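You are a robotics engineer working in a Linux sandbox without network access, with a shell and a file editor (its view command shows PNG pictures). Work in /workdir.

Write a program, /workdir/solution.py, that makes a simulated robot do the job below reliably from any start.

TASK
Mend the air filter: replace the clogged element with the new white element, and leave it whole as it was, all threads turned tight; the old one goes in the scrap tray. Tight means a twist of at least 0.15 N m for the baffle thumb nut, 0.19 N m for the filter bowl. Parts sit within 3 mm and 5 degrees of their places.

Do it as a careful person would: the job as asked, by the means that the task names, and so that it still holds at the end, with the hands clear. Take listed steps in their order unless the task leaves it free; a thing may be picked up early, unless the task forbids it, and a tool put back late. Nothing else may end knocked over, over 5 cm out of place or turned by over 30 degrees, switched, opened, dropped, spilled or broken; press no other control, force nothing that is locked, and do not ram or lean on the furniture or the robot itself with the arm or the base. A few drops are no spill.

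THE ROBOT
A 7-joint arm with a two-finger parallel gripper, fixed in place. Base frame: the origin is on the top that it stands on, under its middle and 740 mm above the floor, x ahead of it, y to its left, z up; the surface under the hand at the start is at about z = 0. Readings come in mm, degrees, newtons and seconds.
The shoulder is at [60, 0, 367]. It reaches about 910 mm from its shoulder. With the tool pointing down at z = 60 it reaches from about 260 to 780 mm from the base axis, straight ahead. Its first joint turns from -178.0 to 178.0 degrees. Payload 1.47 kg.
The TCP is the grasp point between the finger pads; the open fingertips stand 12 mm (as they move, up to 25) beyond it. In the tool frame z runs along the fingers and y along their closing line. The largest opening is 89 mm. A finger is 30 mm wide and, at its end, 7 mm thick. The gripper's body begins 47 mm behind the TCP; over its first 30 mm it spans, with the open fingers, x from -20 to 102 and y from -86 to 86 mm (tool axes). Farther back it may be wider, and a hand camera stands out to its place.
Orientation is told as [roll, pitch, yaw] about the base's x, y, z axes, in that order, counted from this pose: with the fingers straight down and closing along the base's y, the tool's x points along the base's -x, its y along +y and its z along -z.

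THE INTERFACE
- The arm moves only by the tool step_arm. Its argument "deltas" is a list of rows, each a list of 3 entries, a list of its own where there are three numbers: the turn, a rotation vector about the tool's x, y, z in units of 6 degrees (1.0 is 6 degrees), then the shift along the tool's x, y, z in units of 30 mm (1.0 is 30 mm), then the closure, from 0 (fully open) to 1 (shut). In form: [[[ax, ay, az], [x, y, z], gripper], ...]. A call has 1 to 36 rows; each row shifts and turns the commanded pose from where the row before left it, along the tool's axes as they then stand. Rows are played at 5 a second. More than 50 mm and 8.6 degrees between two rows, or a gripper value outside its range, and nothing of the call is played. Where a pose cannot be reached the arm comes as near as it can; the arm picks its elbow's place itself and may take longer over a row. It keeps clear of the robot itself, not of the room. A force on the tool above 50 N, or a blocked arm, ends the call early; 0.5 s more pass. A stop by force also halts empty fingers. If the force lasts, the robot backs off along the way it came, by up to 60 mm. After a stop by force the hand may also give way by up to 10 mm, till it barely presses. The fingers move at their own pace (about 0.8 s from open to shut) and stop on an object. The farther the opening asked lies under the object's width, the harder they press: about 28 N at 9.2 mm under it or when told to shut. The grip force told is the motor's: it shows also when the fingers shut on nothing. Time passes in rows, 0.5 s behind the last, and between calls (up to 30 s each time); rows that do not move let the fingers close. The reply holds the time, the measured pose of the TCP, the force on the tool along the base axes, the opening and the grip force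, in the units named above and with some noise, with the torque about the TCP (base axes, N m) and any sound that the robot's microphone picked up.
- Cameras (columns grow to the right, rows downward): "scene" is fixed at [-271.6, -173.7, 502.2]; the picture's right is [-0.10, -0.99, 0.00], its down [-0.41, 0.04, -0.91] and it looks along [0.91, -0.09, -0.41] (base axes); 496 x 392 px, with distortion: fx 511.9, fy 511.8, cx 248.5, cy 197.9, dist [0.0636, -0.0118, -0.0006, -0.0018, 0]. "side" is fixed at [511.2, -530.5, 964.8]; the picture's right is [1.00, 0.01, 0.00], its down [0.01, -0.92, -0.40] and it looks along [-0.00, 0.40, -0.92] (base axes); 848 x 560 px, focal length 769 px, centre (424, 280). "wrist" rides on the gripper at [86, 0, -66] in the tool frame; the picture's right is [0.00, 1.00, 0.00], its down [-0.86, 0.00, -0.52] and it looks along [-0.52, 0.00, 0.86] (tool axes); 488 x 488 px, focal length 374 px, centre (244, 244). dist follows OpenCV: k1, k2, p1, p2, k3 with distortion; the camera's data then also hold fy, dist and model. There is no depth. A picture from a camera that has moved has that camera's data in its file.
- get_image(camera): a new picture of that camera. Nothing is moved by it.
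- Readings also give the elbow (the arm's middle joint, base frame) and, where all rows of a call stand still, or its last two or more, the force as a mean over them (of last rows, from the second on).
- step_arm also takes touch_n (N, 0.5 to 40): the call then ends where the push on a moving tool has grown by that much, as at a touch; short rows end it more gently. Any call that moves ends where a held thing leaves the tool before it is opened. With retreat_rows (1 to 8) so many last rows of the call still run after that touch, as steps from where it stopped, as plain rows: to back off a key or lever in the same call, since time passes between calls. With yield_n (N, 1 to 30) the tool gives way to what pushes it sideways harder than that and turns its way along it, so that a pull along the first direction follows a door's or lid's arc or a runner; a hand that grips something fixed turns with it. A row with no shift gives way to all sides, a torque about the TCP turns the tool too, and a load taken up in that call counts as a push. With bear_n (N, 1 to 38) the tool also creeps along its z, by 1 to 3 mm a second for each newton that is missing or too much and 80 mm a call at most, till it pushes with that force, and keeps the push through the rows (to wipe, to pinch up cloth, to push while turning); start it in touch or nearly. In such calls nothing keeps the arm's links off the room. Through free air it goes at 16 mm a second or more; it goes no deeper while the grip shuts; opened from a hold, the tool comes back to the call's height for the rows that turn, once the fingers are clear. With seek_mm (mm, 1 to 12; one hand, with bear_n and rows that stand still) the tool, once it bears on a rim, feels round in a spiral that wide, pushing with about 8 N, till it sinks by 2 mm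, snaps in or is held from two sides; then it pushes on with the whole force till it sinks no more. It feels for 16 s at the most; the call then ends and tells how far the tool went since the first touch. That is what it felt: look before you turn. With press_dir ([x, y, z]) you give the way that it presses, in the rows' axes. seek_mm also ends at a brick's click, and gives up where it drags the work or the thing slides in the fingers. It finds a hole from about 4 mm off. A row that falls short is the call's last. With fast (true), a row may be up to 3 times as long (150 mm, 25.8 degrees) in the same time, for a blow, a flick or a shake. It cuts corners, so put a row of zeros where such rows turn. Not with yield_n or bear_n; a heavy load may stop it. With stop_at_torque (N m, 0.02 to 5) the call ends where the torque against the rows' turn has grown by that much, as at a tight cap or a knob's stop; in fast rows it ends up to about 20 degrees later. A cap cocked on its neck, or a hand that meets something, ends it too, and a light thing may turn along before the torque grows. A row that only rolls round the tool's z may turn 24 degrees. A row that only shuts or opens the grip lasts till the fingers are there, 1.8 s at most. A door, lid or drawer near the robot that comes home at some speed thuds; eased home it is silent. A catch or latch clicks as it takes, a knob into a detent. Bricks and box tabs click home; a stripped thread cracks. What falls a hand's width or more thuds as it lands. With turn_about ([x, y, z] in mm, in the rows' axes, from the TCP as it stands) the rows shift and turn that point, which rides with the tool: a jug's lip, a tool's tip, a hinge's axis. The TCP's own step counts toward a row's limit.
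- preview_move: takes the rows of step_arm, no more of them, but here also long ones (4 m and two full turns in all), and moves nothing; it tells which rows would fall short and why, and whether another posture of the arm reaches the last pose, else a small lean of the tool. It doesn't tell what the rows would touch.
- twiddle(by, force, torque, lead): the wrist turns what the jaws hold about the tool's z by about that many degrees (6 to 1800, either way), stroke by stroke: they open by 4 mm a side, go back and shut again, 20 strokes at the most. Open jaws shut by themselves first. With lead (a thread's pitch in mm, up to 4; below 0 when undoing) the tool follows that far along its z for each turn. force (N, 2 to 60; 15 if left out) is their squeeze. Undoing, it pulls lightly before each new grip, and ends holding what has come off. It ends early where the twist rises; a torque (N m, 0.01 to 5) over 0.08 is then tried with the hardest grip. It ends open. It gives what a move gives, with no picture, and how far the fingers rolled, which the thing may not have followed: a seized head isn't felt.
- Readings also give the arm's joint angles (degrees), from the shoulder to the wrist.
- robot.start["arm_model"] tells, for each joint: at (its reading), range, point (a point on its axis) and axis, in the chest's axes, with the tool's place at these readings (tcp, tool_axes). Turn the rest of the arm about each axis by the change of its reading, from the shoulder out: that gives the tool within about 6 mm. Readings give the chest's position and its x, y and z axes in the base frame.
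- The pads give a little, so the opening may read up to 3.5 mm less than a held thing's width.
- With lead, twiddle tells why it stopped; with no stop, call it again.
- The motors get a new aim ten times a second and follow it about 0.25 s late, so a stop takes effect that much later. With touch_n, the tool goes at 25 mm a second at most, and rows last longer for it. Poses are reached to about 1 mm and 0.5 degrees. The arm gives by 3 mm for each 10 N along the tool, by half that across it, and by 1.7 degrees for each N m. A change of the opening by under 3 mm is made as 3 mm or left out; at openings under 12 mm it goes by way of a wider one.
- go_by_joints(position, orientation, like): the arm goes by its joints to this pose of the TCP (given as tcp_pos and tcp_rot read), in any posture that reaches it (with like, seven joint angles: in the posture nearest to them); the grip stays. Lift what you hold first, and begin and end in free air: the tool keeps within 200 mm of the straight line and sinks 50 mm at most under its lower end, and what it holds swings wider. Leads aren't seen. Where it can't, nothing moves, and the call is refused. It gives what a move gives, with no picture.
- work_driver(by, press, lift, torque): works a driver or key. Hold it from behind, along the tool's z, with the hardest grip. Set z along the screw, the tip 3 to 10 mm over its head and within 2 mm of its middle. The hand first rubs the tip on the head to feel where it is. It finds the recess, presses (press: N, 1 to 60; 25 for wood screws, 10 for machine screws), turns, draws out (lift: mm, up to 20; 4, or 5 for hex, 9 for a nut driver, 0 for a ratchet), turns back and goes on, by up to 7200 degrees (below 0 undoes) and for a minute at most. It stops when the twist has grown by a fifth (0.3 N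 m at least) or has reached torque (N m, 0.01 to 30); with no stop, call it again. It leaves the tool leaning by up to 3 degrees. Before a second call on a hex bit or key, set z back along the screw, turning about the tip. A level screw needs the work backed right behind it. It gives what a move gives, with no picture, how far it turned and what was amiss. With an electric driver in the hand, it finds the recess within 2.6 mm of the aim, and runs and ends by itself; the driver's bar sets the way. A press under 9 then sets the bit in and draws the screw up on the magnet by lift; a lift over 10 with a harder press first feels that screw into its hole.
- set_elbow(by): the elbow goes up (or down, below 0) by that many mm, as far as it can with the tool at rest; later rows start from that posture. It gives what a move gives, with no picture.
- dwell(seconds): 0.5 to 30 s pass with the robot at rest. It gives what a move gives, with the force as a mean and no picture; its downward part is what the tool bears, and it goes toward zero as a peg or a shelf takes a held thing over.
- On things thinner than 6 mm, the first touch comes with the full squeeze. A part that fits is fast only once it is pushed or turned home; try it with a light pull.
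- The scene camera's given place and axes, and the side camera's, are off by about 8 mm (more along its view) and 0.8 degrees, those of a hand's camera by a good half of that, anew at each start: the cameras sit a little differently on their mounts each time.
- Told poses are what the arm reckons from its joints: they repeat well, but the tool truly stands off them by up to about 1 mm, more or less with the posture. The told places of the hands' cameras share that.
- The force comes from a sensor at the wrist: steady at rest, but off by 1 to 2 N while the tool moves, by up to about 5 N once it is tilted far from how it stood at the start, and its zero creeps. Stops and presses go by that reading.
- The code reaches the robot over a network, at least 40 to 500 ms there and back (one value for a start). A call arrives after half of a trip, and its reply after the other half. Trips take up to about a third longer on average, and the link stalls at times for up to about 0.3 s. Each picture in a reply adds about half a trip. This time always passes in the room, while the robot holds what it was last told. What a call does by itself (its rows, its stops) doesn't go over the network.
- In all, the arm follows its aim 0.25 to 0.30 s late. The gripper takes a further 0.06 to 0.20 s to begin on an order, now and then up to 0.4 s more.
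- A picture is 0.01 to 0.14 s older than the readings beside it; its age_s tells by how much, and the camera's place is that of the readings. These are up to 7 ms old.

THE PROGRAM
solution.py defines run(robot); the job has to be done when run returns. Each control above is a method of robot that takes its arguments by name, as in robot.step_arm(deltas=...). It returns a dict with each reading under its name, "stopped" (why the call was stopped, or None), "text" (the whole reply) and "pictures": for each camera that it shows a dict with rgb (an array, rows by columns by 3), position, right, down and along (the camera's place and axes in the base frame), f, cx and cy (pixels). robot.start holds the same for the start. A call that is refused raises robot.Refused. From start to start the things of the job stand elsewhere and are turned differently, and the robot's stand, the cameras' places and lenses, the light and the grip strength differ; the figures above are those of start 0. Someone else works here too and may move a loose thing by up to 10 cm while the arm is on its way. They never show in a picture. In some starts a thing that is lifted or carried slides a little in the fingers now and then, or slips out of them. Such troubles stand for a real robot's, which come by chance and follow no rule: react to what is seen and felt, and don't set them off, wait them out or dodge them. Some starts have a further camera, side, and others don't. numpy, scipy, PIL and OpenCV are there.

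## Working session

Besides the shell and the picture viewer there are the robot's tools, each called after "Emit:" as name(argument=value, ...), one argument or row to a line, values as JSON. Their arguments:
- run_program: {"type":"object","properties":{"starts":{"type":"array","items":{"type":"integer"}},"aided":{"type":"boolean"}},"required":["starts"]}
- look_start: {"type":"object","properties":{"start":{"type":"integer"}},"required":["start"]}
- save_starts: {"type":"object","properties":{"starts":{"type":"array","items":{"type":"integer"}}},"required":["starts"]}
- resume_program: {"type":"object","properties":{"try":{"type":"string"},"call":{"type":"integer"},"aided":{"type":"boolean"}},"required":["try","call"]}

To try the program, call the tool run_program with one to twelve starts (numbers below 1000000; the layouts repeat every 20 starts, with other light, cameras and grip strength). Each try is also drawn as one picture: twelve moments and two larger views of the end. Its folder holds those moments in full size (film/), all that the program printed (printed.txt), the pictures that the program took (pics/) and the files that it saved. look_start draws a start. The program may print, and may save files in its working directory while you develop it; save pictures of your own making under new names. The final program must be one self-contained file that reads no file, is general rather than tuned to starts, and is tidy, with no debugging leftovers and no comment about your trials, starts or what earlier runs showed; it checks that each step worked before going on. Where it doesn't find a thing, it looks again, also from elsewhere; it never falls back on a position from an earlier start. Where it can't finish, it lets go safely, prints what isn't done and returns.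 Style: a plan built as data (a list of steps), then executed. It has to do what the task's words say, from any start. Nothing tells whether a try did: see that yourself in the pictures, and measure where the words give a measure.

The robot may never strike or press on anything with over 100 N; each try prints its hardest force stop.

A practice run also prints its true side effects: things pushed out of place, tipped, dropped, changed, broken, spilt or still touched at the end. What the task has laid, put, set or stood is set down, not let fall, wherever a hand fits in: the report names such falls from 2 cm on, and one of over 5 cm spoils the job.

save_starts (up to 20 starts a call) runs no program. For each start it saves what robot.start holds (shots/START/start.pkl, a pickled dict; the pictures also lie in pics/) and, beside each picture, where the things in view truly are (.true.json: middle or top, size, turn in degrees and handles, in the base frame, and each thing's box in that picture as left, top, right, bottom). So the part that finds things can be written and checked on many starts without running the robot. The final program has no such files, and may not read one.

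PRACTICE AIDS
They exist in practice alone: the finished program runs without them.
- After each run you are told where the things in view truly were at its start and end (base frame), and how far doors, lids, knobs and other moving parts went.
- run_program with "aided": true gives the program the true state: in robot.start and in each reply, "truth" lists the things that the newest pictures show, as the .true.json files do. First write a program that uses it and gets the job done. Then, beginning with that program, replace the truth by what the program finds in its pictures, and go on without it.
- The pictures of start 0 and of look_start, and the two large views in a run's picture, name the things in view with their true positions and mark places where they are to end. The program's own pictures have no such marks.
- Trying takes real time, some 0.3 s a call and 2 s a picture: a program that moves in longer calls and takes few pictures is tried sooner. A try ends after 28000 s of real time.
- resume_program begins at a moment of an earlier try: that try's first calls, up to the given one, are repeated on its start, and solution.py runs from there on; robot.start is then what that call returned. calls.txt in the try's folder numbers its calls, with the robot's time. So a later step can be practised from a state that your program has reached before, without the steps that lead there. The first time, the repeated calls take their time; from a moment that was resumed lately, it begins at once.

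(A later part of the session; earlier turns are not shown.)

```bash
cd /workdir && sed -n 1,400p dev/p4_job.py
```

```text
# ---------------------------------------------------------------- the job

OVERHEAD = 400.0        # TCP height at which the hand clears everything, with room to spare
SURVEY_HEIGHT = 340.0
SEARCH_HEIGHT = 200.0
WORK_RADIUS = 410.0     # parts are looked for this far round the filter
WRIST_LIMIT = WRIST_SWING + 20
LYING = 45.0            # a part that is tilted by more than this lies rather than leans
LOW = 12.0              # a part that reaches down to here rests on the bench, the plate or the tray
GOOD_FIT = 0.65         # share of an outline that has to lie on edges
FAIR_FIT = 0.42         # the same where the part is known to be
CRAMPED = 0.1           # share of the comfortable clearance under which the hand may touch

Grasp = namedtuple("Grasp", "aim opening cramped merit")


def clearances(points, solids):
    """For each point, about how far it is outside the nearest of some convex solids."""
    planes = [ConvexHull(solid).equations for solid in solids]
    return np.min([(points @ p[:, :3].T + p[:, 3]).max(-1) for p in planes], axis=0)


class Job:
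    """What is known of the bench, and the steps of the plan."""

    def __init__(self, robot):
        self.robot = robot
        self.arm = Arm(robot)
        self.mount = np.zeros(6)
        self.overview = []
        self.camera_gaps = []   # from where the tool's readings put the hand camera to its told place
        self.filter = self.tray = self.leaflet = None
        self.places = {}        # where the parts that are not held were last seen
        self.held = None
        self.in_hand = None     # pose of the held part in the tool's frame
        self.rest_pitch = 0.0   # the tool's pitch at which the held part can be set down
        self.lost_at = None

    # ---- looking

    def look(self, hide_held=True):
        view = View(self.robot.get_image(camera="wrist")["pictures"]["wrist"], self.mount)
        tool = self.arm.measured.pose
        self.camera_gaps.append(view.told.origin - tool(HAND_CAMERA))
        for solid in finger_solids(self.arm.width):
            view.hide(tool(solid), 3 if self.filter else 15)
        if self.held and hide_held:
            body = self.held_pose()(self.held.body)
            view.hide(np.vstack([body, body - self.sag * UP]), 8)
        return view

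    def look_at(self, part):
        """A picture in which whatever stands in front of a loose part is masked out."""
        view, pose = self.look(), self.places[part]
        sightlines = np.linspace(view.camera.origin, pose(part.body[::8]), 40)[:-1]
        for solid in self.obstacles(but=part) if part.lowest(pose) < LOW else []:
            if clearances(sightlines, [solid]).min() < -1:
                view.hide(solid, 2)
        return view

    def look_around(self, point, z):
        """Three pictures from over a point, each facing another way."""
        side = 1 if self.arm.aim.wrist > 0 else -1
        views = []
        for wrist in (side * WRIST_SWING, 0, -side * WRIST_SWING):
            self.travel(Aim.at(within_reach(point, z), wrist))
            views.append(self.look())
        return views

    def on_filter(self, z):
        return Pose(at_height(self.filter.origin, z))

    def is_on_filter(self, pose):
        return apart(pose.origin, self.filter.origin) < 12 and pose.tilt < 20

    def ground(self, point):
        """Height of the surface under a point."""
        for pose, half, z in ((self.filter, (70, 45), PLATE_TOP), (self.tray, (50, 40), TRAY_FLOOR)):
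            if pose and np.all(np.abs(pose.inverse()(point)[:2]) < half):
                return z
        return 0.0

    def spot(self, views, part):
        """The pose of a part in these pictures, or None. A fallen part takes several pictures."""
        last = self.places.get(part)
        if last:
            if self.is_on_filter(last):
                found, needed = settle(views, part, last, PLUMB), GOOD_FIT
            else:
                found = settle(views, part, slide(views, part.outlines, last, 9, 3).pose)
                needed = FAIR_FIT if apart(found.pose.origin, last.origin) < 2.5 else GOOD_FIT
            if found.score > needed:
                return found.pose
        others = [pose(other.body) for other, pose in self.places.items() if other is not part]
        ignored = [self.filter(HEAD), *others] + ([self.leaflet(LEAFLET)] if self.leaflet else [])

        def loose(tilts):
            return [found for found in find_part(views, part, tilts, self.ground, ignored)
                    if clearances(found.pose(part.mark * UP), [self.filter(PORTS), *ignored]) > 0
                    and apart(found.pose.origin, self.filter.origin) < WORK_RADIUS]

        fits = loose([0])
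        if best(fits).score < 0.85 and len(views) > 1:
            fits += loose(part.rests)
            fits.append(find_height(views, part, self.on_filter(0), np.arange(part.seat, part.mouth + 4, 3), 6, FREE))
        if best(fits).score < 0.8 and len(views) > 1:
            fits += find_perched(views, part, self.filter.origin)
        return best(fits).pose if best(fits).score > GOOD_FIT else None

    def search(self, part):
        """Look for a part from high up, in ever more places."""
        centre = self.filter.origin
        stations = [(centre, SURVEY_HEIGHT)] + [(p, SURVEY_HEIGHT) for p in self.filter(lathe((190, 0), sides=4))]
        if self.lost_at is not None:
            stations.insert(0, (self.lost_at, SEARCH_HEIGHT))
        for point, z in stations:
            self.ease_arm()
            pose = self.spot(self.look_around(point, z), part)
            if pose and pose.tilt > 5 and (z > SEARCH_HEIGHT or apart(pose.origin, point) > 60):
                pose = self.spot(self.look_around(pose(part.mark * UP), SEARCH_HEIGHT), part)
            if pose:
                return pose
        raise Mishap(f"the {part.name} is nowhere to be seen")

    def find(self, part):
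        """Bring the open hand over a part, and return its pose as seen from there."""
        for _ in range(4):
            if part not in self.places:
                self.arm.open_to(FULL_OPENING)
                self.places[part] = self.search(part)
            expected = self.places[part]
            aim = self.grasp(part, expected).aim
            if aim.shortfall > 8:
                del self.places[part]
                raise Mishap(f"the {part.name} is out of reach")
            self.travel(aim.with_height(max(aim.point[2] + 70, 110)).reachable())
            pose = self.spot([self.look_at(part)], part)
            self.lost_at = self.places.pop(part).origin
            if pose:
                self.places[part] = pose
                if apart(pose.origin, expected.origin) < 20:
                    return pose
        raise Mishap(f"the {part.name} does not show clearly")

    def locate_tray(self):
        """See the tray from above, going by where it was or else by a search; returns the picture."""
        for station in [self.filter.origin, *self.filter(lathe((190, 0), sides=4))]:
            for _ in range(3):
                if not self.tray:
                    break
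                expected = self.tray.origin
                self.travel(self.roomiest(within_reach(expected, TRAY_FLOOR + OLD.grip), OLD).raised(150))
                view = self.look()
                self.tray = find_tray([view])
                if self.tray and apart(self.tray.origin, expected) < 25:
                    return view
            self.tray = find_tray(self.look_around(station, SURVEY_HEIGHT))
        raise Mishap("the scrap tray is nowhere to be seen")

    def held_pose(self):
        return self.arm.measured.pose @ self.in_hand

    def foot_height(self):
        return self.held.lowest(self.held_pose())

    def measure_held(self):
        """See how far the held part has slid along the fingers; tells whether it still sits straight."""
        expected = self.held_pose()
        found = find_height([self.look(hide_held=False)], self.held, expected, np.arange(-self.sag, 8, 2))
        slid = found.pose.origin[2] - expected.origin[2]
        if found.score > FAIR_FIT and abs(slid) > 2:
            self.in_hand = self.arm.measured.pose.inverse() @ expected.moved(slid * UP)
        return found.score > FAIR_FIT

    # ---- moving among the things

    @property
    def sag(self):
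        """How far the held part can slide down before it is out of the fingers."""
        return 0.6 * self.held.grip

    def obstacles(self, but=None):
        solids = [self.filter(solid) for solid in (PLATE, HEAD, PORTS, lathe((5, 58), (5, STUD_TOP), sides=6))]
        solids += [pose(part.body[::4]) for part, pose in self.places.items() if part is not but]
        solids += [self.tray(wall) for wall in TRAY_WALLS if self.tray]
        return solids + ([self.leaflet(LEAFLET)] if self.leaflet else [])

    def room(self, aims, *openings, but=None):
        """For each aim, the hand's clearance as a share of what is comfortable, up to 1."""
        hand = np.vstack([HAND_BODY] + [solid for opening in openings for solid in finger_solids(opening)])
        wanted = np.where(hand[:, 2] > -22, 10.0, 30.0)
        points = np.array([aim.pose(hand) for aim in aims])
        to_wall = BENCH_RADIUS - np.linalg.norm(points[..., :2], axis=-1)
        return np.minimum(np.minimum(clearances(points, self.obstacles(but)), to_wall) / wanted, 1).min(1)

    def roomiest(self, point, part):
        """The upright aim at a point that leaves the hand most room."""
        wrists = np.arange(-WRIST_LIMIT, WRIST_LIMIT + 1, 10)
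        aims = [Aim.at(point, wrist) for wrist in wrists]
        return aims[np.argmax(self.room(aims, part.width + 20, but=part) - (wrists / 400) ** 2)]

    def grasp(self, part, pose):
        """The best way to get the fingers round a part.

        By choice the tool is upright, wide open and centred, and it takes a fallen
        part across its axis, with the camera toward its top.
        """
        point = pose((part.grip - 15) * UP) + 15 * UP
        ways = list(product((0, -7, 7), (0, 15, 30)))
        turns = [(0, 0), (180, 0.15)]
        if pose.tilt > LYING:
            point = pose((part.side_grip - 9) * UP)
            point[2] = 28 + max(point[2] - part.girth / 2, part.lowest(pose))
            turns += [(90, 0.3), (-90, 0.3)]
        wrists = [(wrist, (wrist / 400) ** 2) for wrist in range(-180, 180, 10)]
        if 8 < pose.tilt < 160:
            facing = bearing(point - SHOULDER) - bearing(pose.axes[:, 2])
            wrists = [(wrapped(facing + turn), effort) for turn, effort in turns]
        grasps = []
        for (wrist, effort), (play, care) in product(wrists, ((20, 0), (7, 0.25))):
            centred = Aim.at(point, wrist)
            across = centred.pose.inverse()(pose(part.body))[:, 1]
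            span = part.width if pose.tilt < 8 else np.ptp(across)
            if abs(wrist) <= WRIST_LIMIT and span + play < FULL_OPENING:
                middle = (across.min() + across.max()) / 2
                aims = [Aim(centred.pose((offset, middle, -pitch / 8)), centred.yaw, pitch) for offset, pitch in ways]
                rooms = self.room(aims, span + play, span + play / 2, span, but=part)
                for aim, room, (offset, pitch) in zip(aims, rooms, ways):
                    cost = effort + care + abs(offset) / 20 + pitch / 25 + aim.shortfall / 10
                    grasps.append(Grasp(aim, span + play, room < CRAMPED, room - cost - (room < CRAMPED)))
        return max(grasps, key=lambda grasp: grasp.merit)

    def free_spots(self):
        """Places on the bare mat, the roomiest first."""
        steps = np.arange(-300, 301, 15)
        spots = self.filter(grid(steps, steps, [0]))
        spots = spots[[330 < apart(spot, SHOULDER) < 640 for spot in spots]]
        room = clearances(spots + 5 * UP, self.obstacles())
        for pose in self.places.values():
            room = np.minimum(room, np.linalg.norm((spots - pose.origin)[:, :2], axis=1) - 60)
        for radius in range(75, 0, -15):
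            ring = spots[:, None] + lathe((radius, 0), sides=20)
            bare = np.any([view.read("is mat", ring) > 0.5 for view in self.overview], 0)
            room = np.where(bare.all(1), room, np.minimum(room, radius))
        merit = np.minimum(room, 85) - 0.08 * np.linalg.norm(spots - self.filter.origin, axis=1)
        return spots[np.argsort(-merit)][:np.sum(room > 30)]

    def first_free(self, aims):
        """The first of these aims under which the mat is seen to be bare."""
        taken = []
        for aim in aims:
            if all(apart(aim.point, other) > 50 for other in taken):
                self.travel(aim.with_height(self.held.grip + 120))
                patch = at_height(aim.point, 0) + lathe((12, 0), (25, 0), (36, 0))
                if not np.sum(self.look().read("is mat", patch) < 0.5) > 6:
                    return aim
                taken.append(aim.point)
        raise Mishap(f"there is no free place for the {self.held.name}")

    def travel(self, goal):
        """Go to an aim over everything that stands between."""
        self.check_hold()
        here = self.arm.aim
        speed = 120 if self.held else 200
        if apart(here.point, goal.point) > 20 or np.abs(here.angles - goal.angles).max() > 15:
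            top = max([STUD_TOP] + [pose(part.body)[:, 2].max() for part, pose in self.places.items()])
            height = top + (self.held.grip + self.sag if self.held else fingertip(self.arm.width) + 20)
            height = max(height, min(here.point[2], SURVEY_HEIGHT), goal.point[2])
            way = [here.toward(goal, share).with_height(height) for share in np.linspace(0, 1, 15)]
            while self.filter and height < SURVEY_HEIGHT and self.room(way, self.arm.width).min() < 0.6:
                height, way = height + 30, [aim.raised(30) for aim in way]
            bends = [height - here.point[2] > 3, *(aim.shortfall > 8 for aim in way[1:-1]), height - goal.point[2] > 3]
            self.arm.move(*(aim.reachable() for aim in compress(way, bends)), goal, speed=speed)
        else:
            self.arm.move(goal, speed=speed)
        self.check_hold()

    def ease_arm(self):
        if self.arm.is_contorted and not self.held:
            self.arm.move(self.arm.aim.with_height(OVERHEAD).reachable())
            self.arm.unfold(Aim.at(within_reach(self.filter.origin, OVERHEAD)))

    def holding_aim(self, point, yaw):
        """The aim at which the held part rests on a point."""
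        pose = Aim(np.zeros(3), yaw, self.rest_pitch).pose @ self.in_hand
        return Aim(resting(self.held, pose, point).origin - pose.origin, yaw, self.rest_pitch)

    # ---- handling

    def grip(self, part, pose):
        """Shut the fingers on a part that has this pose."""
        self.arm.open_to(0)
        least, most = (part.width, part.width) if pose.tilt < 8 else (min(part.width, part.height), part.girth + 8)
        if not least - 4 < self.arm.width < most + 1.8:
            raise Mishap(f"the fingers shut to {self.arm.width} mm, which is not the {part.name}")
        self.places.pop(part, None)
        in_hand = self.arm.measured.pose.inverse() @ pose
        self.held, self.in_hand = part, in_hand.moved((0, -in_hand(part.height / 2 * UP)[1], 0))
        top = in_hand.axes[:, 2]
        pitch = bearing((-top[2], top[0])) if pose.tilt < LYING else self.arm.aim.pitch
        self.rest_pitch = pitch if abs(pitch) > 2 else 0.0

    @property
    def has_lost_hold(self):
        return self.held is not None and self.arm.width < self.held.width / 2

    def check_hold(self):
        if self.has_lost_hold:
            raise Mishap(f"the {self.held.name} slipped out of the fingers")

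    def release(self, play=20):
        self.places[self.held], self.held = self.held_pose(), None
        self.arm.open_to(self.arm.width + play)

    def straddle(self, part, aim, opening):
        """Lower the open fingers round a part; gently from where they could meet something."""
        self.arm.open_to(opening)
        above = aim.with_height(self.places[part](part.body)[:, 2].max() + 35)
        while self.room([above], opening, but=part)[0] < 0.25:
            above = above.raised(10)
        self.travel(above)
        if self.arm.feel(aim, 5) and self.arm.aim.point[2] > aim.point[2] + 9:
            raise Mishap(f"the fingers met something beside the {part.name}")
        self.arm.trim()

    def grip_on_filter(self, part, wrist):
        seen = self.places[part]
        pose = self.on_filter(max(seen.origin[2], part.seat))
        aside = apart(seen(part.grip * UP), pose.origin)
        self.straddle(part, Aim.at(pose(part.grip * UP), wrist), part.width + 20 + 2 * aside)
        self.grip(part, pose)
        if aside > 2.5:
            self.wind_back(part, pose.origin[2], wrist - np.copysign(90, wrist))

    def wind_back(self, part, foot, wrist):
        """Let go of a part on the filter and take it again with the wrist wound anew."""
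        self.release(12 if abs(wrist) == WRIST_SWING else 20)
        aim = Aim.at(self.on_filter(foot + part.grip).origin, wrist)
        self.arm.move(Aim(aim.point, self.arm.aim.yaw), aim)
        self.grip(part, self.on_filter(foot))

    def take_off(self, part):
        """Take a part off the filter, undoing its thread if it has one."""
        arm = self.arm
        self.grip_on_filter(part, WRIST_SWING if part.thread else 0)
        foot, free = self.foot_height(), part.seat + part.thread
        for _ in range(MOST_STROKES):
            if foot > free - 0.1:
                aim = arm.aim
                if not arm.feel(aim.raised(9), 7, speed=10):
                    return self.lift()
                self.check_hold()
                arm.turn(aim)
            if arm.aim.wrist < WRIST_SWING - 10:
                self.wind_back(part, foot, WRIST_SWING)
            foot = min(foot + part.pitch * STROKE, max(foot, free + 1))
            arm.turn(Aim.at(self.on_filter(foot + part.grip).origin, -WRIST_SWING))
        raise Mishap(f"the {part.name} does not come off")

    def pick_up(self, part):
        """Take a loose part as it stands or lies."""
        pose = self.places[part]
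        grasp = self.grasp(part, pose)
        self.straddle(part, grasp.aim, grasp.opening)
        found = settle([self.look_at(part)], part, pose)
        if found.score > FAIR_FIT:
            shift, pose = at_height(found.pose(part.mark * UP) - pose(part.mark * UP), 0), found.pose
            if np.linalg.norm(shift) > 1.2:
                self.arm.move(Aim(self.arm.aim.point + shift, grasp.aim.yaw, grasp.aim.pitch))
        elif pose.tilt < 8:
            raise Mishap(f"the {part.name} is no longer between the fingers")
        self.grip(part, pose)
        self.lift()

    def lift(self):
        """Draw the held part up until it is free; off the filter, along its own axis."""
        pose, aim = self.held_pose(), self.arm.aim
        way = 12 * UP
        if apart(pose.origin, self.filter.origin) < 30 and pose.tilt < LYING:
            way = max(12, self.stack_top() + 14 - pose.origin[2]) * (pose.axes[:, 2] if pose.tilt > 8 else UP)
        caught = self.arm.feel(Aim(aim.point + way, aim.yaw, aim.pitch), 15)
        self.check_hold()
        if caught:
            raise Mishap(f"the {self.held.name} does not come free")

    def stack_top(self):
        """Height of what the held part has to pass on the filter's axis."""
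        return NUT.seat + NUT.height if self.held is BOWL else STUD_TOP

    def lower_to(self, z):
        """Lower the held part until it touches, which is expected with its foot at height z."""
        way = self.foot_height() - z
        self.arm.feel(self.arm.aim.raised(-way - 8), 3.5, speed=20 if way > 40 else 10)
        self.check_hold()

    def set_down(self, aim):
        """Set the held part on the surface under an aim, and let go of it."""
        part, foot = self.held, at_height(aim.point, self.ground(aim.point))
```

```bash
cd /workdir && sed -n 401,800p dev/p4_job.py
```

```text
        self.travel(self.holding_aim(foot + (self.sag + 3) * UP, aim.yaw))
        if self.measure_held():
            self.arm.move(self.holding_aim(foot + 12 * UP, aim.yaw), speed=50)
        self.lower_to(foot[2])
        if self.foot_height() > foot[2] + 7 and self.measure_held() and self.foot_height() > foot[2] + 7:
            raise Mishap(f"the {part.name} met something above the surface")
        self.release()
        pose = self.places[part]
        self.places[part] = (Pose(at_height(pose.origin, foot[2])) if pose.tilt < LYING
                             else pose.moved((foot[2] - part.lowest(pose)) * UP))

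    def sink_to(self, z):
        """Lower the held part on the filter, feeling round where it catches; tells whether it got down to z."""
        self.lower_to(z)
        for feeling, slack in (({}, 1.2), ({"seek_mm": 4}, 2.5), ({"seek_mm": 6}, 3.0)):
            self.arm.press(8, **feeling)
            if self.foot_height() > z + slack:
                self.lower_to(z)
            if feeling and self.foot_height() > z + slack:
                self.measure_held()
            if self.foot_height() < z + slack:
                return True
        return False

    def roll_clear(self, part):
        """Roll a lying part under the shut fingertips, away from what it rests against."""
        arm, pose = self.arm, self.places[part]
        middle = at_height(pose(part.height / 2 * UP), pose(part.body)[:, 2].max())
        sides = [rotation(yaw=bearing(pose.axes[:, 2]) + turn)[:, 0] for turn in (90, -90)]
        away = max(sides, key=lambda side: clearances(pose(part.body) + 15 * side, self.obstacles(but=part)).min())
        point = middle - 10 * away + fingertip(0) * UP
        aims = [Aim.at(point, wrapped(bearing(point - SHOULDER) - bearing(side))) for side in sides]
        aim = max(aims, key=lambda aim: self.room([aim], 0, but=part)[0] - (abs(aim.wrist) > WRIST_LIMIT))
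        arm.open_to(0)
        self.travel(aim.raised(15))
        self.lost_at = self.places.pop(part).origin
        if arm.feel(aim.raised(-8), 2, speed=10):
            arm.play([Aim(arm.aim.point + 40 * away, aim.yaw)], speed=12, bear_n=3)
        arm.move(arm.aim.raised(40), speed=40)

    def swinging_room(self, part, wrists):
        """An aim low over the mat at which the hand can lean far to both sides."""
        aims = [Aim.at(at_height(spot, 31), wrist) for spot in self.free_spots()[:300] for wrist in wrists]
        merits = -np.linspace(0, 0.3, len(aims)) - np.array([(aim.wrist / 200) ** 2 for aim in aims])
        for pitch in (-30, 0, 60):
            leaning = [Aim(aim.pose((part.side_grip - part.mark, 0, 0)), aim.yaw, pitch) for aim in aims]
            stretch = np.array([apart(aim.pose(WRIST_CENTRE), SHOULDER) for aim in leaning])
            merits += 2 * self.room(leaning, part.girth + 20) - np.maximum(np.abs(stretch - 480) - 190, 0) / 15
        return self.first_free(aims[i] for i in np.argsort(-merits))

    def stand_up(self, part):
        """Lay a fallen part down in the open, and give it a quarter turn toward upright."""
        arm, top = self.arm, self.in_hand.axes[:, 2]
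        skew = bearing(top) if top[2] < 0.94 else 0.0
        aim = self.swinging_room(part, [w for w in range(-120, 121, 30) if abs(wrapped(w - skew)) < WRIST_LIMIT])
        if self.rest_pitch or abs(skew) > 45:
            # It is held the wrong way round, and is laid so that it can be taken the right way.
            return self.set_down(Aim.at(aim.point, wrapped(aim.wrist - skew)))
        self.set_down(aim)
        lying = self.places[part]
        low = Aim(at_height(lying.origin + part.side_grip * top[0] * aim.pose.axes[:, 0], 31), aim.yaw, -30)
        arm.move(low, speed=50, turn_speed=25)
        self.grip(part, lying)
        high = low.with_height(part.side_grip + 30)
        swung = Aim(high.point, aim.yaw, 60)
        arm.move(high, swung, speed=50, turn_speed=25)
        arm.feel(swung.with_height(28), 3, speed=10)
        self.release()
        self.lost_at = self.places.pop(part).origin
        back = Aim(arm.aim.pose((0, 0, -55)), aim.yaw, 60)
        arm.move(back, back.with_height(160), Aim(at_height(low.point, SEARCH_HEIGHT), aim.yaw), speed=80)

    # ---- the steps of the plan

    def survey(self):
        """Find the filter, set the hand camera right on it, and find the rest."""
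        arm = self.arm
        if arm.width < FULL_OPENING - 3:
            arm.open_to(FULL_OPENING)
        arm.move(Aim(within_reach(arm.aim.point, max(OVERHEAD, arm.aim.point[2])), arm.aim.yaw))
        stations = filter_candidates([View(p) for p in self.robot.start["pictures"].values()])[:2]
        stations += [rotation(yaw=yaw) @ (500, 0, 0) for yaw in (0, -45, 45, -90, 90)]
        for station in stations:
            arm.unfold(Aim.at(within_reach(station, OVERHEAD), 60))
            self.overview = self.look_around(station, SURVEY_HEIGHT)
            rough, mount = find_filter(self.overview)
            if rough:
                break
        else:
            raise Mishap("the filter is nowhere to be seen")
        arm.move(Aim.at(within_reach(rough.origin, SURVEY_HEIGHT), arm.aim.wrist))
        close = self.look_around(rough.origin, BOWL.seat + BOWL.height + 35)
        seated, mount, share = calibrate(self.overview + close, rough, mount)
        if share < GOOD_FIT:
            raise Mishap("the filter does not show clearly")
        self.mount = mount
        for view in self.overview + close:
            view.remount(mount)
        arm.offset += at_height(np.mean(self.camera_gaps[-6:], axis=0), 0)
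        self.filter = Pose(at_height(seated.origin, 0), seated.axes)
        self.places = {part: self.on_filter(part.seat) for part in (BOWL, NUT, OLD)}
        self.leaflet = find_leaflet(self.overview + close, seated.origin)
        self.tray = find_tray(self.overview)
        self.places[NEW] = self.spot(self.overview, NEW) or self.search(NEW)

    def take(self, part):
        """Get a part into the fingers from wherever it is; upright, unless it is scrap."""
        for turn in range(8):
            if self.held is part:
                if part is OLD or self.held_pose().tilt < LYING:
                    return
                self.stand_up(part)
            pose = self.find(part)
            if self.is_on_filter(pose):
                self.take_off(part)
            elif turn < 2 and pose.tilt > LYING and part.lowest(pose) < LOW and self.grasp(part, pose).cramped:
                self.roll_clear(part)
            else:
                self.pick_up(part)
        raise Mishap(f"the {part.name} does not stay upright")

    def park(self, part):
        self.take(part)
        self.set_down(self.first_free(self.roomiest(spot + part.grip * UP, part) for spot in self.free_spots()))
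        if self.find(part).tilt > LYING:
            raise Mishap(f"the {part.name} fell over")

    def is_scrapped(self, part):
        if self.held is part or self.ground((self.places.get(part) or self.find(part)).origin) != TRAY_FLOOR:
            return False
        pose = self.spot([self.locate_tray()], part) or self.find(part)
        return self.ground(pose(part.mark * UP)) == TRAY_FLOOR and part.lowest(pose) < TRAY_FLOOR + 5

    def scrap(self, part):
        if self.is_scrapped(part):
            return
        self.take(part)
        self.locate_tray()
        self.set_down(self.roomiest(within_reach(self.tray.origin, TRAY_FLOOR + part.grip), part))
        if not self.is_scrapped(part):
            raise Mishap(f"the {part.name} is not in the tray")

    def put_on(self, part):
        """Set a part on the filter, down to its seat or to the start of its thread."""
        home = part.seat + part.thread
        if self.held is not part:
            pose = self.places.get(part) or self.find(part)
            if self.is_on_filter(pose) and pose.tilt < 3 and self.sits_at(part, home):
                return
        self.take(part)
        if abs(self.rest_pitch) > 4:
            self.park(part)
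            self.take(part)
        yaw = Aim.at(self.filter.origin, -WRIST_SWING if part.thread else 0).yaw
        self.travel(self.holding_aim(self.on_filter(self.stack_top() + self.sag).origin, yaw))
        if not (self.measure_held() and self.sink_to(home)):
            self.lift()
            self.park(part)
            raise Mishap(f"the {part.name} did not go on as it was held")
        self.release()
        if not self.sits_at(part, home):
            raise Mishap(f"the {part.name} does not sit in its place")

    def screw_tight(self, part):
        arm = self.arm
        self.put_on(part)
        self.grip_on_filter(part, -WRIST_SWING)
        lead, foot = part.pitch * STROKE, self.foot_height()
        for _ in range(MOST_STROKES):
            if arm.play([Aim.at(arm.aim.point - lead * UP, WRIST_SWING)], stop_at_torque=0.1, bear_n=4):
                break
            foot = max(foot - lead, part.seat)
            self.wind_back(part, foot, -WRIST_SWING)
        else:
            raise Mishap(f"the {part.name} does not take its thread")
        self.wind_back(part, part.seat, -50)
        torque = arm.tighten(part.tight + 0.1)
        self.release()
        if torque < part.tight + 0.04:
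            raise Mishap(f"the {part.name} took only {torque:.2f} N m")
        if not self.sits_at(part, part.seat):
            raise Mishap(f"the {part.name} is not screwed home")
        print(f"The {part.name} is tight at {torque:.2f} N m.")

    def sits_at(self, part, z):
        """Look whether a part is on the filter's axis and down at this height."""
        self.travel(Aim(self.on_filter(z + part.height + 35).origin, self.arm.aim.yaw))
        found = find_height([self.look()], part, self.on_filter(0), np.arange(part.seat, part.mouth + 4, 2))
        self.lost_at = self.places.pop(part).origin
        if found.score > 0.6:
            self.places[part] = found.pose
        return found.score > 0.6 and found.pose.origin[2] < z + 2.5

    def withdraw(self):
        self.arm.open_to(FULL_OPENING)
        self.travel(Aim.at(within_reach(self.filter.origin, SURVEY_HEIGHT)))

    # ---- after a mishap

    def regroup(self):
        """Take stock of what is in the fingers, and raise the hand."""
        arm = self.arm
        arm.reading = self.robot.dwell(seconds=1.0)
        if self.has_lost_hold:
            self.held, self.lost_at = None, arm.aim.point
        elif self.held and self.is_on_filter(self.held_pose()) and self.foot_height() < self.held.mouth:
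            self.release()
        if not self.held and arm.closure > 0.95:
            arm.open_to(arm.width + 15)
        if arm.aim.point[2] < SEARCH_HEIGHT - 20 and arm.feel(arm.aim.with_height(SEARCH_HEIGHT).reachable(), 15):
            self.held, self.lost_at = None, arm.aim.point
            raise Mishap("the hand caught on something as it rose")
        self.ease_arm()
        arm.move(Aim(arm.aim.point, arm.aim.yaw).reachable())

    def give_up(self):
        """Put down whatever is held and get the hand clear."""
        if self.held:
            self.set_down(self.first_free(self.roomiest(spot, self.held) for spot in self.free_spots()))
        self.arm.move(Aim(within_reach(self.arm.aim.point, SURVEY_HEIGHT), self.arm.aim.yaw))


PLAN = [
    ("find the filter and the parts", Job.survey),
    ("unscrew the filter bowl", Job.take, BOWL),
    ("set the filter bowl aside", Job.park, BOWL),
    ("unscrew the thumb nut", Job.take, NUT),
    ("set the thumb nut aside", Job.park, NUT),
    ("put the clogged element in the scrap tray", Job.scrap, OLD),
    ("put the white element on the stud", Job.put_on, NEW),
    ("put the thumb nut on the stud", Job.put_on, NUT),
    ("screw the thumb nut tight", Job.screw_tight, NUT),
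    ("put the filter bowl on", Job.put_on, BOWL),
    ("screw the filter bowl tight", Job.screw_tight, BOWL),
    ("see that the clogged element is still in the tray", Job.scrap, OLD),
    ("take the hand away", Job.withdraw),
]
TRIES_PER_STEP = 6


def attempt(job, action, *arguments):
    """Carry out one step, trying again after a mishap; tells whether it worked."""
    for number in range(TRIES_PER_STEP):
        try:
            if number:
                job.regroup()
            action(job, *arguments)
            return True
        except (Mishap, job.robot.Refused) as trouble:
            print(f"Trouble: {trouble}.")
    return False


def run(robot):
    job = Job(robot)
    for index, (_, *step) in enumerate(PLAN):
        if not attempt(job, *step):
            attempt(job, Job.regroup)
            attempt(job, Job.give_up)
            print("Not done: " + "; ".join(title for title, *_ in PLAN[index:]) + ".")
            return
    print("Done: the filter has its new element and is screwed tight.")
```

Emit:
run_program(
  starts=[55,56,57,58,59,60,61,62,63,64,65,66],
)

```text
start 55: the program ran to its end; ended at 502 s after 280 calls; force stops 0; side effects: none; picture: runs/026_start55/film.png
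truly, at the start (base frame, mm): white element middle [549.0, -90.0, 18.0], turned -145.0 degrees; baffle thumb nut middle [495.0, -156.0, 99.0], turned -45.0 degrees; filter bowl middle [495.0, -156.0, 95.0], turned -45.0 degrees; clogged element middle [495.0, -156.0, 72.0], turned -45.0 degrees; scrap tray top [385.0, 11.0, 4.0], turned 135.0 degrees; scrap tray middle [385.0, 11.0, 15.0], turned -45.0 degrees; leaflet middle [679.0, -12.0, 133.0], turned -49.0 degrees
truly, at the end (base frame, mm): white element middle [495.0, -156.0, 72.0], turned -64.0 degrees; baffle thumb nut middle [495.0, -156.0, 99.0], turned -172.0 degrees; filter bowl middle [495.0, -156.0, 95.0], turned -52.0 degrees; clogged element middle [382.0, 7.0, 22.0], turned -4.0 degrees; scrap tray top [385.0, 11.0, 4.0], turned 135.0 degrees; leaflet middle [679.0, -12.0, 133.0], turned -49.0 degrees; scrap tray middle [385.0, 11.0, 15.0], turned -45.0 degrees
The baffle thumb nut is tight at 0.25 N m.
The filter bowl is tight at 0.29 N m.
Done: the filter has its new element and is screwed tight.

start 56: the program ran to its end; ended at 558 s after 281 calls; force stops 0; side effects: none; picture: runs/026_start56/film.png
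truly, at the start (base frame, mm): white element middle [589.0, -209.0, 18.0], turned 64.0 degrees; baffle thumb nut middle [495.0, -156.0, 99.0], turned -45.0 degrees; filter bowl middle [495.0, -156.0, 95.0], turned -45.0 degrees; clogged element middle [495.0, -156.0, 72.0], turned -45.0 degrees; scrap tray top [385.0, 11.0, 4.0], turned 135.0 degrees; scrap tray middle [385.0, 11.0, 15.0], turned -45.0 degrees; leaflet middle [734.0, -45.0, 133.0], turned -55.0 degrees
truly, at the end (base frame, mm): white element middle [495.0, -156.0, 72.0], turned 76.0 degrees; baffle thumb nut middle [495.0, -156.0, 99.0], turned -174.0 degrees; filter bowl middle [495.0, -156.0, 95.0], turned -42.0 degrees; clogged element middle [383.0, 9.0, 22.0], turned -4.0 degrees; scrap tray top [385.0, 11.0, 4.0], turned 135.0 degrees; leaflet middle [734.0, -45.0, 133.0], turned -55.0 degrees; scrap tray middle [385.0, 11.0, 15.0], turned -45.0 degrees
The baffle thumb nut is tight at 0.29 N m.
The filter bowl is tight at 0.30 N m.
Done: the filter has its new element and is screwed tight.

start 57: the program ran to its end; ended at 543 s after 277 calls; force stops 0; side effects: none; picture: runs/026_start57/film.png
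truly, at the start (base frame, mm): white element middle [608.0, 341.0, 18.0], turned 149.0 degrees; baffle thumb nut middle [510.0, 290.0, 99.0], turned 0.0 degrees; filter bowl middle [510.0, 290.0, 95.0], turned 0.0 degrees; clogged element middle [510.0, 290.0, 72.0], turned 0.0 degrees; scrap tray top [315.0, 330.0, 4.0], turned 180.0 degrees; red fuse middle [85.0, 412.0, 16.0], turned 90.0 degrees; beige fuse middle [85.0, 448.0, 16.0], turned 90.0 degrees; grey terminal block middle [85.0, 373.0, 17.0], turned 0.0 degrees; green terminal block middle [85.0, 327.0, 17.0], turned 0.0 degrees; fuse cover middle [165.0, 340.0, 16.0], turned 84.0 degrees; parts holder middle [85.0, 360.0, 7.0], turned 0.0 degrees; orange terminal block middle [85.0, 281.0, 17.0], turned 0.0 degrees; leaflet middle [-120.0, 591.0, 133.0], turned 0.0 degrees; scrap tray middle [315.0, 330.0, 15.0], turned 0.0 degrees
truly, at the end (base frame, mm): white element middle [511.0, 290.0, 72.0], turned 150.0 degrees; baffle thumb nut middle [510.0, 290.0, 99.0], turned -146.0 degrees; filter bowl middle [510.0, 290.0, 95.0], turned -72.0 degrees; clogged element middle [316.0, 327.0, 22.0], turned 29.0 degrees; scrap tray top [315.0, 330.0, 4.0], turned 180.0 degrees; leaflet middle [505.0, 565.0, 133.0], turned 6.0 degrees; scrap tray middle [315.0, 330.0, 15.0], turned 0.0 degrees
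The baffle thumb nut is tight at 0.29 N m.
The filter bowl is tight at 0.29 N m.
Done: the filter has its new element and is screwed tight.

start 58: the program ran to its end; ended at 470 s after 277 calls; force stops 0; side effects: none; picture: runs/026_start58/film.png
truly, at the start (base frame, mm): white element middle [550.0, -224.0, 18.0], turned 79.0 degrees; baffle thumb nut middle [424.0, -156.0, 99.0], turned -45.0 degrees; filter bowl middle [424.0, -156.0, 95.0], turned -45.0 degrees; clogged element middle [424.0, -156.0, 72.0], turned -45.0 degrees; scrap tray top [315.0, 11.0, 4.0], turned 135.0 degrees
truly, at the end (base frame, mm): white element middle [425.0, -156.0, 72.0], turned 81.0 degrees; baffle thumb nut middle [424.0, -156.0, 99.0], turned -170.0 degrees; filter bowl middle [424.0, -156.0, 95.0], turned -43.0 degrees; clogged element middle [313.0, 9.0, 22.0], turned 1.0 degrees; scrap tray top [315.0, 11.0, 4.0], turned 135.0 degrees; scrap tray middle [315.0, 11.0, 15.0], turned -45.0 degrees; leaflet middle [614.0, 76.0, 133.0], turned -49.0 degrees
The baffle thumb nut is tight at 0.27 N m.
The filter bowl is tight at 0.32 N m.
Done: the filter has its new element and is screwed tight.

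start 59: the program ran to its end; ended at 581 s after 323 calls; force stops 0; side effects: none; picture: runs/026_start59/film.png
truly, at the start (base frame, mm): white element middle [542.0, -178.0, 18.0], turned -100.0 degrees; baffle thumb nut middle [460.0, -120.0, 99.0], turned -45.0 degrees; filter bowl middle [460.0, -120.0, 95.0], turned -45.0 degrees; clogged element middle [460.0, -120.0, 72.0], turned -45.0 degrees; scrap tray top [350.0, 46.0, 4.0], turned 135.0 degrees; leaflet middle [688.0, -58.0, 133.0], turned -56.0 degrees; scrap tray middle [350.0, 46.0, 15.0], turned -45.0 degrees
truly, at the end (base frame, mm): white element middle [460.0, -121.0, 72.0], turned -85.0 degrees; baffle thumb nut middle [460.0, -120.0, 99.0], turned -134.0 degrees; filter bowl middle [460.0, -120.0, 95.0], turned -157.0 degrees; clogged element middle [348.0, 44.0, 22.0], turned 3.0 degrees; scrap tray top [350.0, 46.0, 4.0], turned 135.0 degrees; leaflet middle [688.0, -58.0, 133.0], turned -56.0 degrees; scrap tray middle [350.0, 46.0, 15.0], turned -45.0 degrees
Trouble: the white element is no longer between the fingers.
Trouble: stopped in row 12: the held thing left the tool; the commanded pose is now the measured one.
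The baffle thumb nut is tight at 0.26 N m.
The filter bowl is tight at 0.30 N m.
Done: the filter has its new element and is screwed tight.

start 60: the program ran to its end; ended at 543 s after 311 calls; force stops 0; side effects: none; picture: runs/026_start60/film.png
truly, at the start (base frame, mm): white element middle [618.0, -147.0, 18.0], turned 108.0 degrees; baffle thumb nut middle [495.0, -226.0, 99.0], turned -45.0 degrees; filter bowl middle [495.0, -226.0, 95.0], turned -45.0 degrees; clogged element middle [495.0, -226.0, 72.0], turned -45.0 degrees; scrap tray top [385.0, -60.0, 4.0], turned 135.0 degrees; beige fuse middle [306.0, 186.0, 16.0], turned 45.0 degrees; red fuse middle [281.0, 161.0, 16.0], turned 45.0 degrees; grey terminal block middle [253.0, 133.0, 17.0], turned -45.0 degrees; fuse cover middle [286.0, 53.0, 16.0], turned 39.0 degrees; green terminal block middle [220.0, 100.0, 17.0], turned -45.0 degrees; parts holder middle [244.0, 124.0, 7.0], turned -45.0 degrees; orange terminal block middle [188.0, 68.0, 17.0], turned -45.0 degrees
truly, at the end (base frame, mm): white element middle [495.0, -227.0, 72.0], turned -173.0 degrees; baffle thumb nut middle [495.0, -226.0, 99.0], turned -175.0 degrees; filter bowl middle [495.0, -226.0, 95.0], turned -158.0 degrees; clogged element middle [383.0, -63.0, 22.0], turned 2.0 degrees; scrap tray top [385.0, -60.0, 4.0], turned 135.0 degrees; scrap tray middle [385.0, -60.0, 15.0], turned -45.0 degrees; leaflet middle [780.0, -92.0, 133.0], turned -44.0 degrees
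Trouble: the white element is no longer between the fingers.
The baffle thumb nut is tight at 0.26 N m.
The filter bowl is tight at 0.32 N m.
Done: the filter has its new element and is screwed tight.

start 61: the program ran to its end; ended at 474 s after 280 calls; force stops 0; side effects: none; picture: runs/026_start61/film.png
truly, at the start (base frame, mm): white element middle [510.0, -99.0, 18.0], turned 127.0 degrees; baffle thumb nut middle [424.0, -156.0, 99.0], turned -45.0 degrees; filter bowl middle [424.0, -156.0, 95.0], turned -45.0 degrees; clogged element middle [424.0, -156.0, 72.0], turned -45.0 degrees; scrap tray top [315.0, 11.0, 4.0], turned 135.0 degrees
truly, at the end (base frame, mm): white element middle [425.0, -156.0, 72.0], turned 66.0 degrees; baffle thumb nut middle [424.0, -156.0, 99.0], turned -170.0 degrees; filter bowl middle [424.0, -156.0, 95.0], turned -41.0 degrees; clogged element middle [312.0, 8.0, 22.0], turned 0.0 degrees; scrap tray top [315.0, 11.0, 4.0], turned 135.0 degrees; leaflet middle [598.0, 66.0, 133.0], turned -39.0 degrees; scrap tray middle [315.0, 11.0, 15.0], turned -45.0 degrees
The baffle thumb nut is tight at 0.27 N m.
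The filter bowl is tight at 0.30 N m.
Done: the filter has its new element and is screwed tight.

start 62: the program ran to its end; ended at 488 s after 282 calls; force stops 0; side effects: none; picture: runs/026_start62/film.png
truly, at the start (base frame, mm): white element middle [246.0, -680.0, 18.0], turned -49.0 degrees; baffle thumb nut middle [290.0, -510.0, 99.0], turned -90.0 degrees; filter bowl middle [290.0, -510.0, 95.0], turned -90.0 degrees; clogged element middle [290.0, -510.0, 72.0], turned -90.0 degrees; scrap tray top [330.0, -315.0, 4.0], turned 90.0 degrees; scrap tray middle [330.0, -315.0, 15.0], turned -90.0 degrees
truly, at the end (base frame, mm): white element middle [290.0, -510.0, 72.0], turned -41.0 degrees; baffle thumb nut middle [290.0, -510.0, 99.0], turned 142.0 degrees; filter bowl middle [290.0, -510.0, 95.0], turned -81.0 degrees; clogged element middle [327.0, -316.0, 22.0], turned -54.0 degrees; scrap tray top [330.0, -315.0, 4.0], turned 90.0 degrees; leaflet middle [554.0, -587.0, 133.0], turned -88.0 degrees; scrap tray middle [330.0, -315.0, 15.0], turned -90.0 degrees
The baffle thumb nut is tight at 0.31 N m.
The filter bowl is tight at 0.29 N m.
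Done: the filter has its new element and is screwed tight.

start 63: the program ran to its end; ended at 576 s after 286 calls; force stops 0; side effects: none; picture: runs/026_start63/film.png
truly, at the start (base frame, mm): white element middle [709.0, 266.0, 18.0], turned 40.0 degrees; baffle thumb nut middle [460.0, 240.0, 99.0], turned 0.0 degrees; filter bowl middle [460.0, 240.0, 95.0], turned 0.0 degrees; clogged element middle [460.0, 240.0, 72.0], turned 0.0 degrees; scrap tray top [265.0, 280.0, 4.0], turned 180.0 degrees; scrap tray middle [265.0, 280.0, 15.0], turned 0.0 degrees; leaflet middle [471.0, 491.0, 133.0], turned -2.0 degrees
truly, at the end (base frame, mm): white element middle [460.0, 240.0, 72.0], turned 18.0 degrees; baffle thumb nut middle [460.0, 240.0, 99.0], turned -147.0 degrees; filter bowl middle [460.0, 240.0, 95.0], turned -111.0 degrees; clogged element middle [266.0, 278.0, 22.0], turned 32.0 degrees; scrap tray top [265.0, 280.0, 4.0], turned 180.0 degrees; leaflet middle [471.0, 491.0, 133.0], turned -2.0 degrees; scrap tray middle [265.0, 280.0, 15.0], turned 0.0 degrees
The baffle thumb nut is tight at 0.30 N m.
The filter bowl is tight at 0.30 N m.
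Done: the filter has its new element and is screwed tight.

start 64: the program ran to its end; ended at 609 s after 293 calls; force stops 0; side effects: none; picture: runs/026_start64/film.png
truly, at the start (base frame, mm): white element middle [570.0, -261.0, 18.0], turned 114.0 degrees; baffle thumb nut middle [566.0, -156.0, 99.0], turned -45.0 degrees; filter bowl middle [566.0, -156.0, 95.0], turned -45.0 degrees; clogged element middle [566.0, -156.0, 72.0], turned -45.0 degrees; scrap tray top [456.0, 11.0, 4.0], turned 135.0 degrees; scrap tray middle [456.0, 11.0, 15.0], turned -45.0 degrees; fuse cover middle [357.0, 124.0, 16.0], turned 39.0 degrees; green terminal block middle [291.0, 171.0, 17.0], turned -45.0 degrees; grey terminal block middle [324.0, 203.0, 17.0], turned -45.0 degrees; parts holder middle [315.0, 194.0, 7.0], turned -45.0 degrees; red fuse middle [351.0, 231.0, 16.0], turned 45.0 degrees; beige fuse middle [377.0, 257.0, 16.0], turned 45.0 degrees; leaflet middle [755.0, 18.0, 133.0], turned -30.0 degrees
truly, at the end (base frame, mm): white element middle [566.0, -155.0, 72.0], turned -155.0 degrees; baffle thumb nut middle [566.0, -156.0, 99.0], turned -160.0 degrees; filter bowl middle [566.0, -156.0, 95.0], turned -159.0 degrees; clogged element middle [456.0, 12.0, 22.0], turned 44.0 degrees; scrap tray top [456.0, 11.0, 4.0], turned 135.0 degrees; leaflet middle [755.0, 18.0, 133.0], turned -30.0 degrees; scrap tray middle [456.0, 11.0, 15.0], turned -45.0 degrees
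Trouble: the baffle thumb nut is no longer between the fingers.
The baffle thumb nut is tight at 0.29 N m.
The filter bowl is tight at 0.33 N m.
Done: the filter has its new element and is screwed tight.

start 65: the program ran to its end; ended at 506 s after 290 calls; force stops 0; side effects: none; picture: runs/026_start65/film.png
truly, at the start (base frame, mm): white element middle [553.0, -149.0, 18.0], turned -113.0 degrees; baffle thumb nut middle [495.0, -85.0, 99.0], turned -45.0 degrees; filter bowl middle [495.0, -85.0, 95.0], turned -45.0 degrees; clogged element middle [495.0, -85.0, 72.0], turned -45.0 degrees; scrap tray top [385.0, 81.0, 4.0], turned 135.0 degrees; scrap tray middle [385.0, 81.0, 15.0], turned -45.0 degrees
truly, at the end (base frame, mm): white element middle [496.0, -85.0, 72.0], turned -77.0 degrees; baffle thumb nut middle [495.0, -85.0, 99.0], turned 170.0 degrees; filter bowl middle [495.0, -85.0, 95.0], turned -161.0 degrees; clogged element middle [385.0, 81.0, 22.0], turned -10.0 degrees; scrap tray top [385.0, 81.0, 4.0], turned 135.0 degrees; leaflet middle [596.0, 177.0, 133.0], turned -47.0 degrees; scrap tray middle [385.0, 81.0, 15.0], turned -45.0 degrees
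The baffle thumb nut is tight at 0.31 N m.
The filter bowl is tight at 0.30 N m.
Done: the filter has its new element and is screwed tight.

start 66: the program ran to its end; ended at 535 s after 290 calls; force stops 0; side effects: none; picture: runs/026_start66/film.png
truly, at the start (base frame, mm): white element middle [688.0, 242.0, 18.0], turned -172.0 degrees; baffle thumb nut middle [560.0, 240.0, 99.0], turned 0.0 degrees; filter bowl middle [560.0, 240.0, 95.0], turned 0.0 degrees; clogged element middle [560.0, 240.0, 72.0], turned 0.0 degrees; scrap tray top [365.0, 280.0, 4.0], turned 180.0 degrees; scrap tray middle [365.0, 280.0, 15.0], turned 0.0 degrees; leaflet middle [464.0, 519.0, 133.0], turned -7.0 degrees; fuse cover middle [215.0, 290.0, 16.0], turned 84.0 degrees; green terminal block middle [135.0, 277.0, 17.0], turned 0.0 degrees; grey terminal block middle [135.0, 323.0, 17.0], turned 0.0 degrees
truly, at the end (base frame, mm): white element middle [561.0, 240.0, 72.0], turned -168.0 degrees; baffle thumb nut middle [560.0, 240.0, 99.0], turned -136.0 degrees; filter bowl middle [560.0, 240.0, 95.0], turned -113.0 degrees; clogged element middle [366.0, 276.0, 22.0], turned 46.0 degrees; scrap tray top [365.0, 280.0, 4.0], turned 180.0 degrees; leaflet middle [464.0, 519.0, 133.0], turned -7.0 degrees; scrap tray middle [365.0, 280.0, 15.0], turned 0.0 degrees
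The baffle thumb nut is tight at 0.34 N m.
The filter bowl is tight at 0.30 N m.
Done: the filter has its new element and is screwed tight.
```

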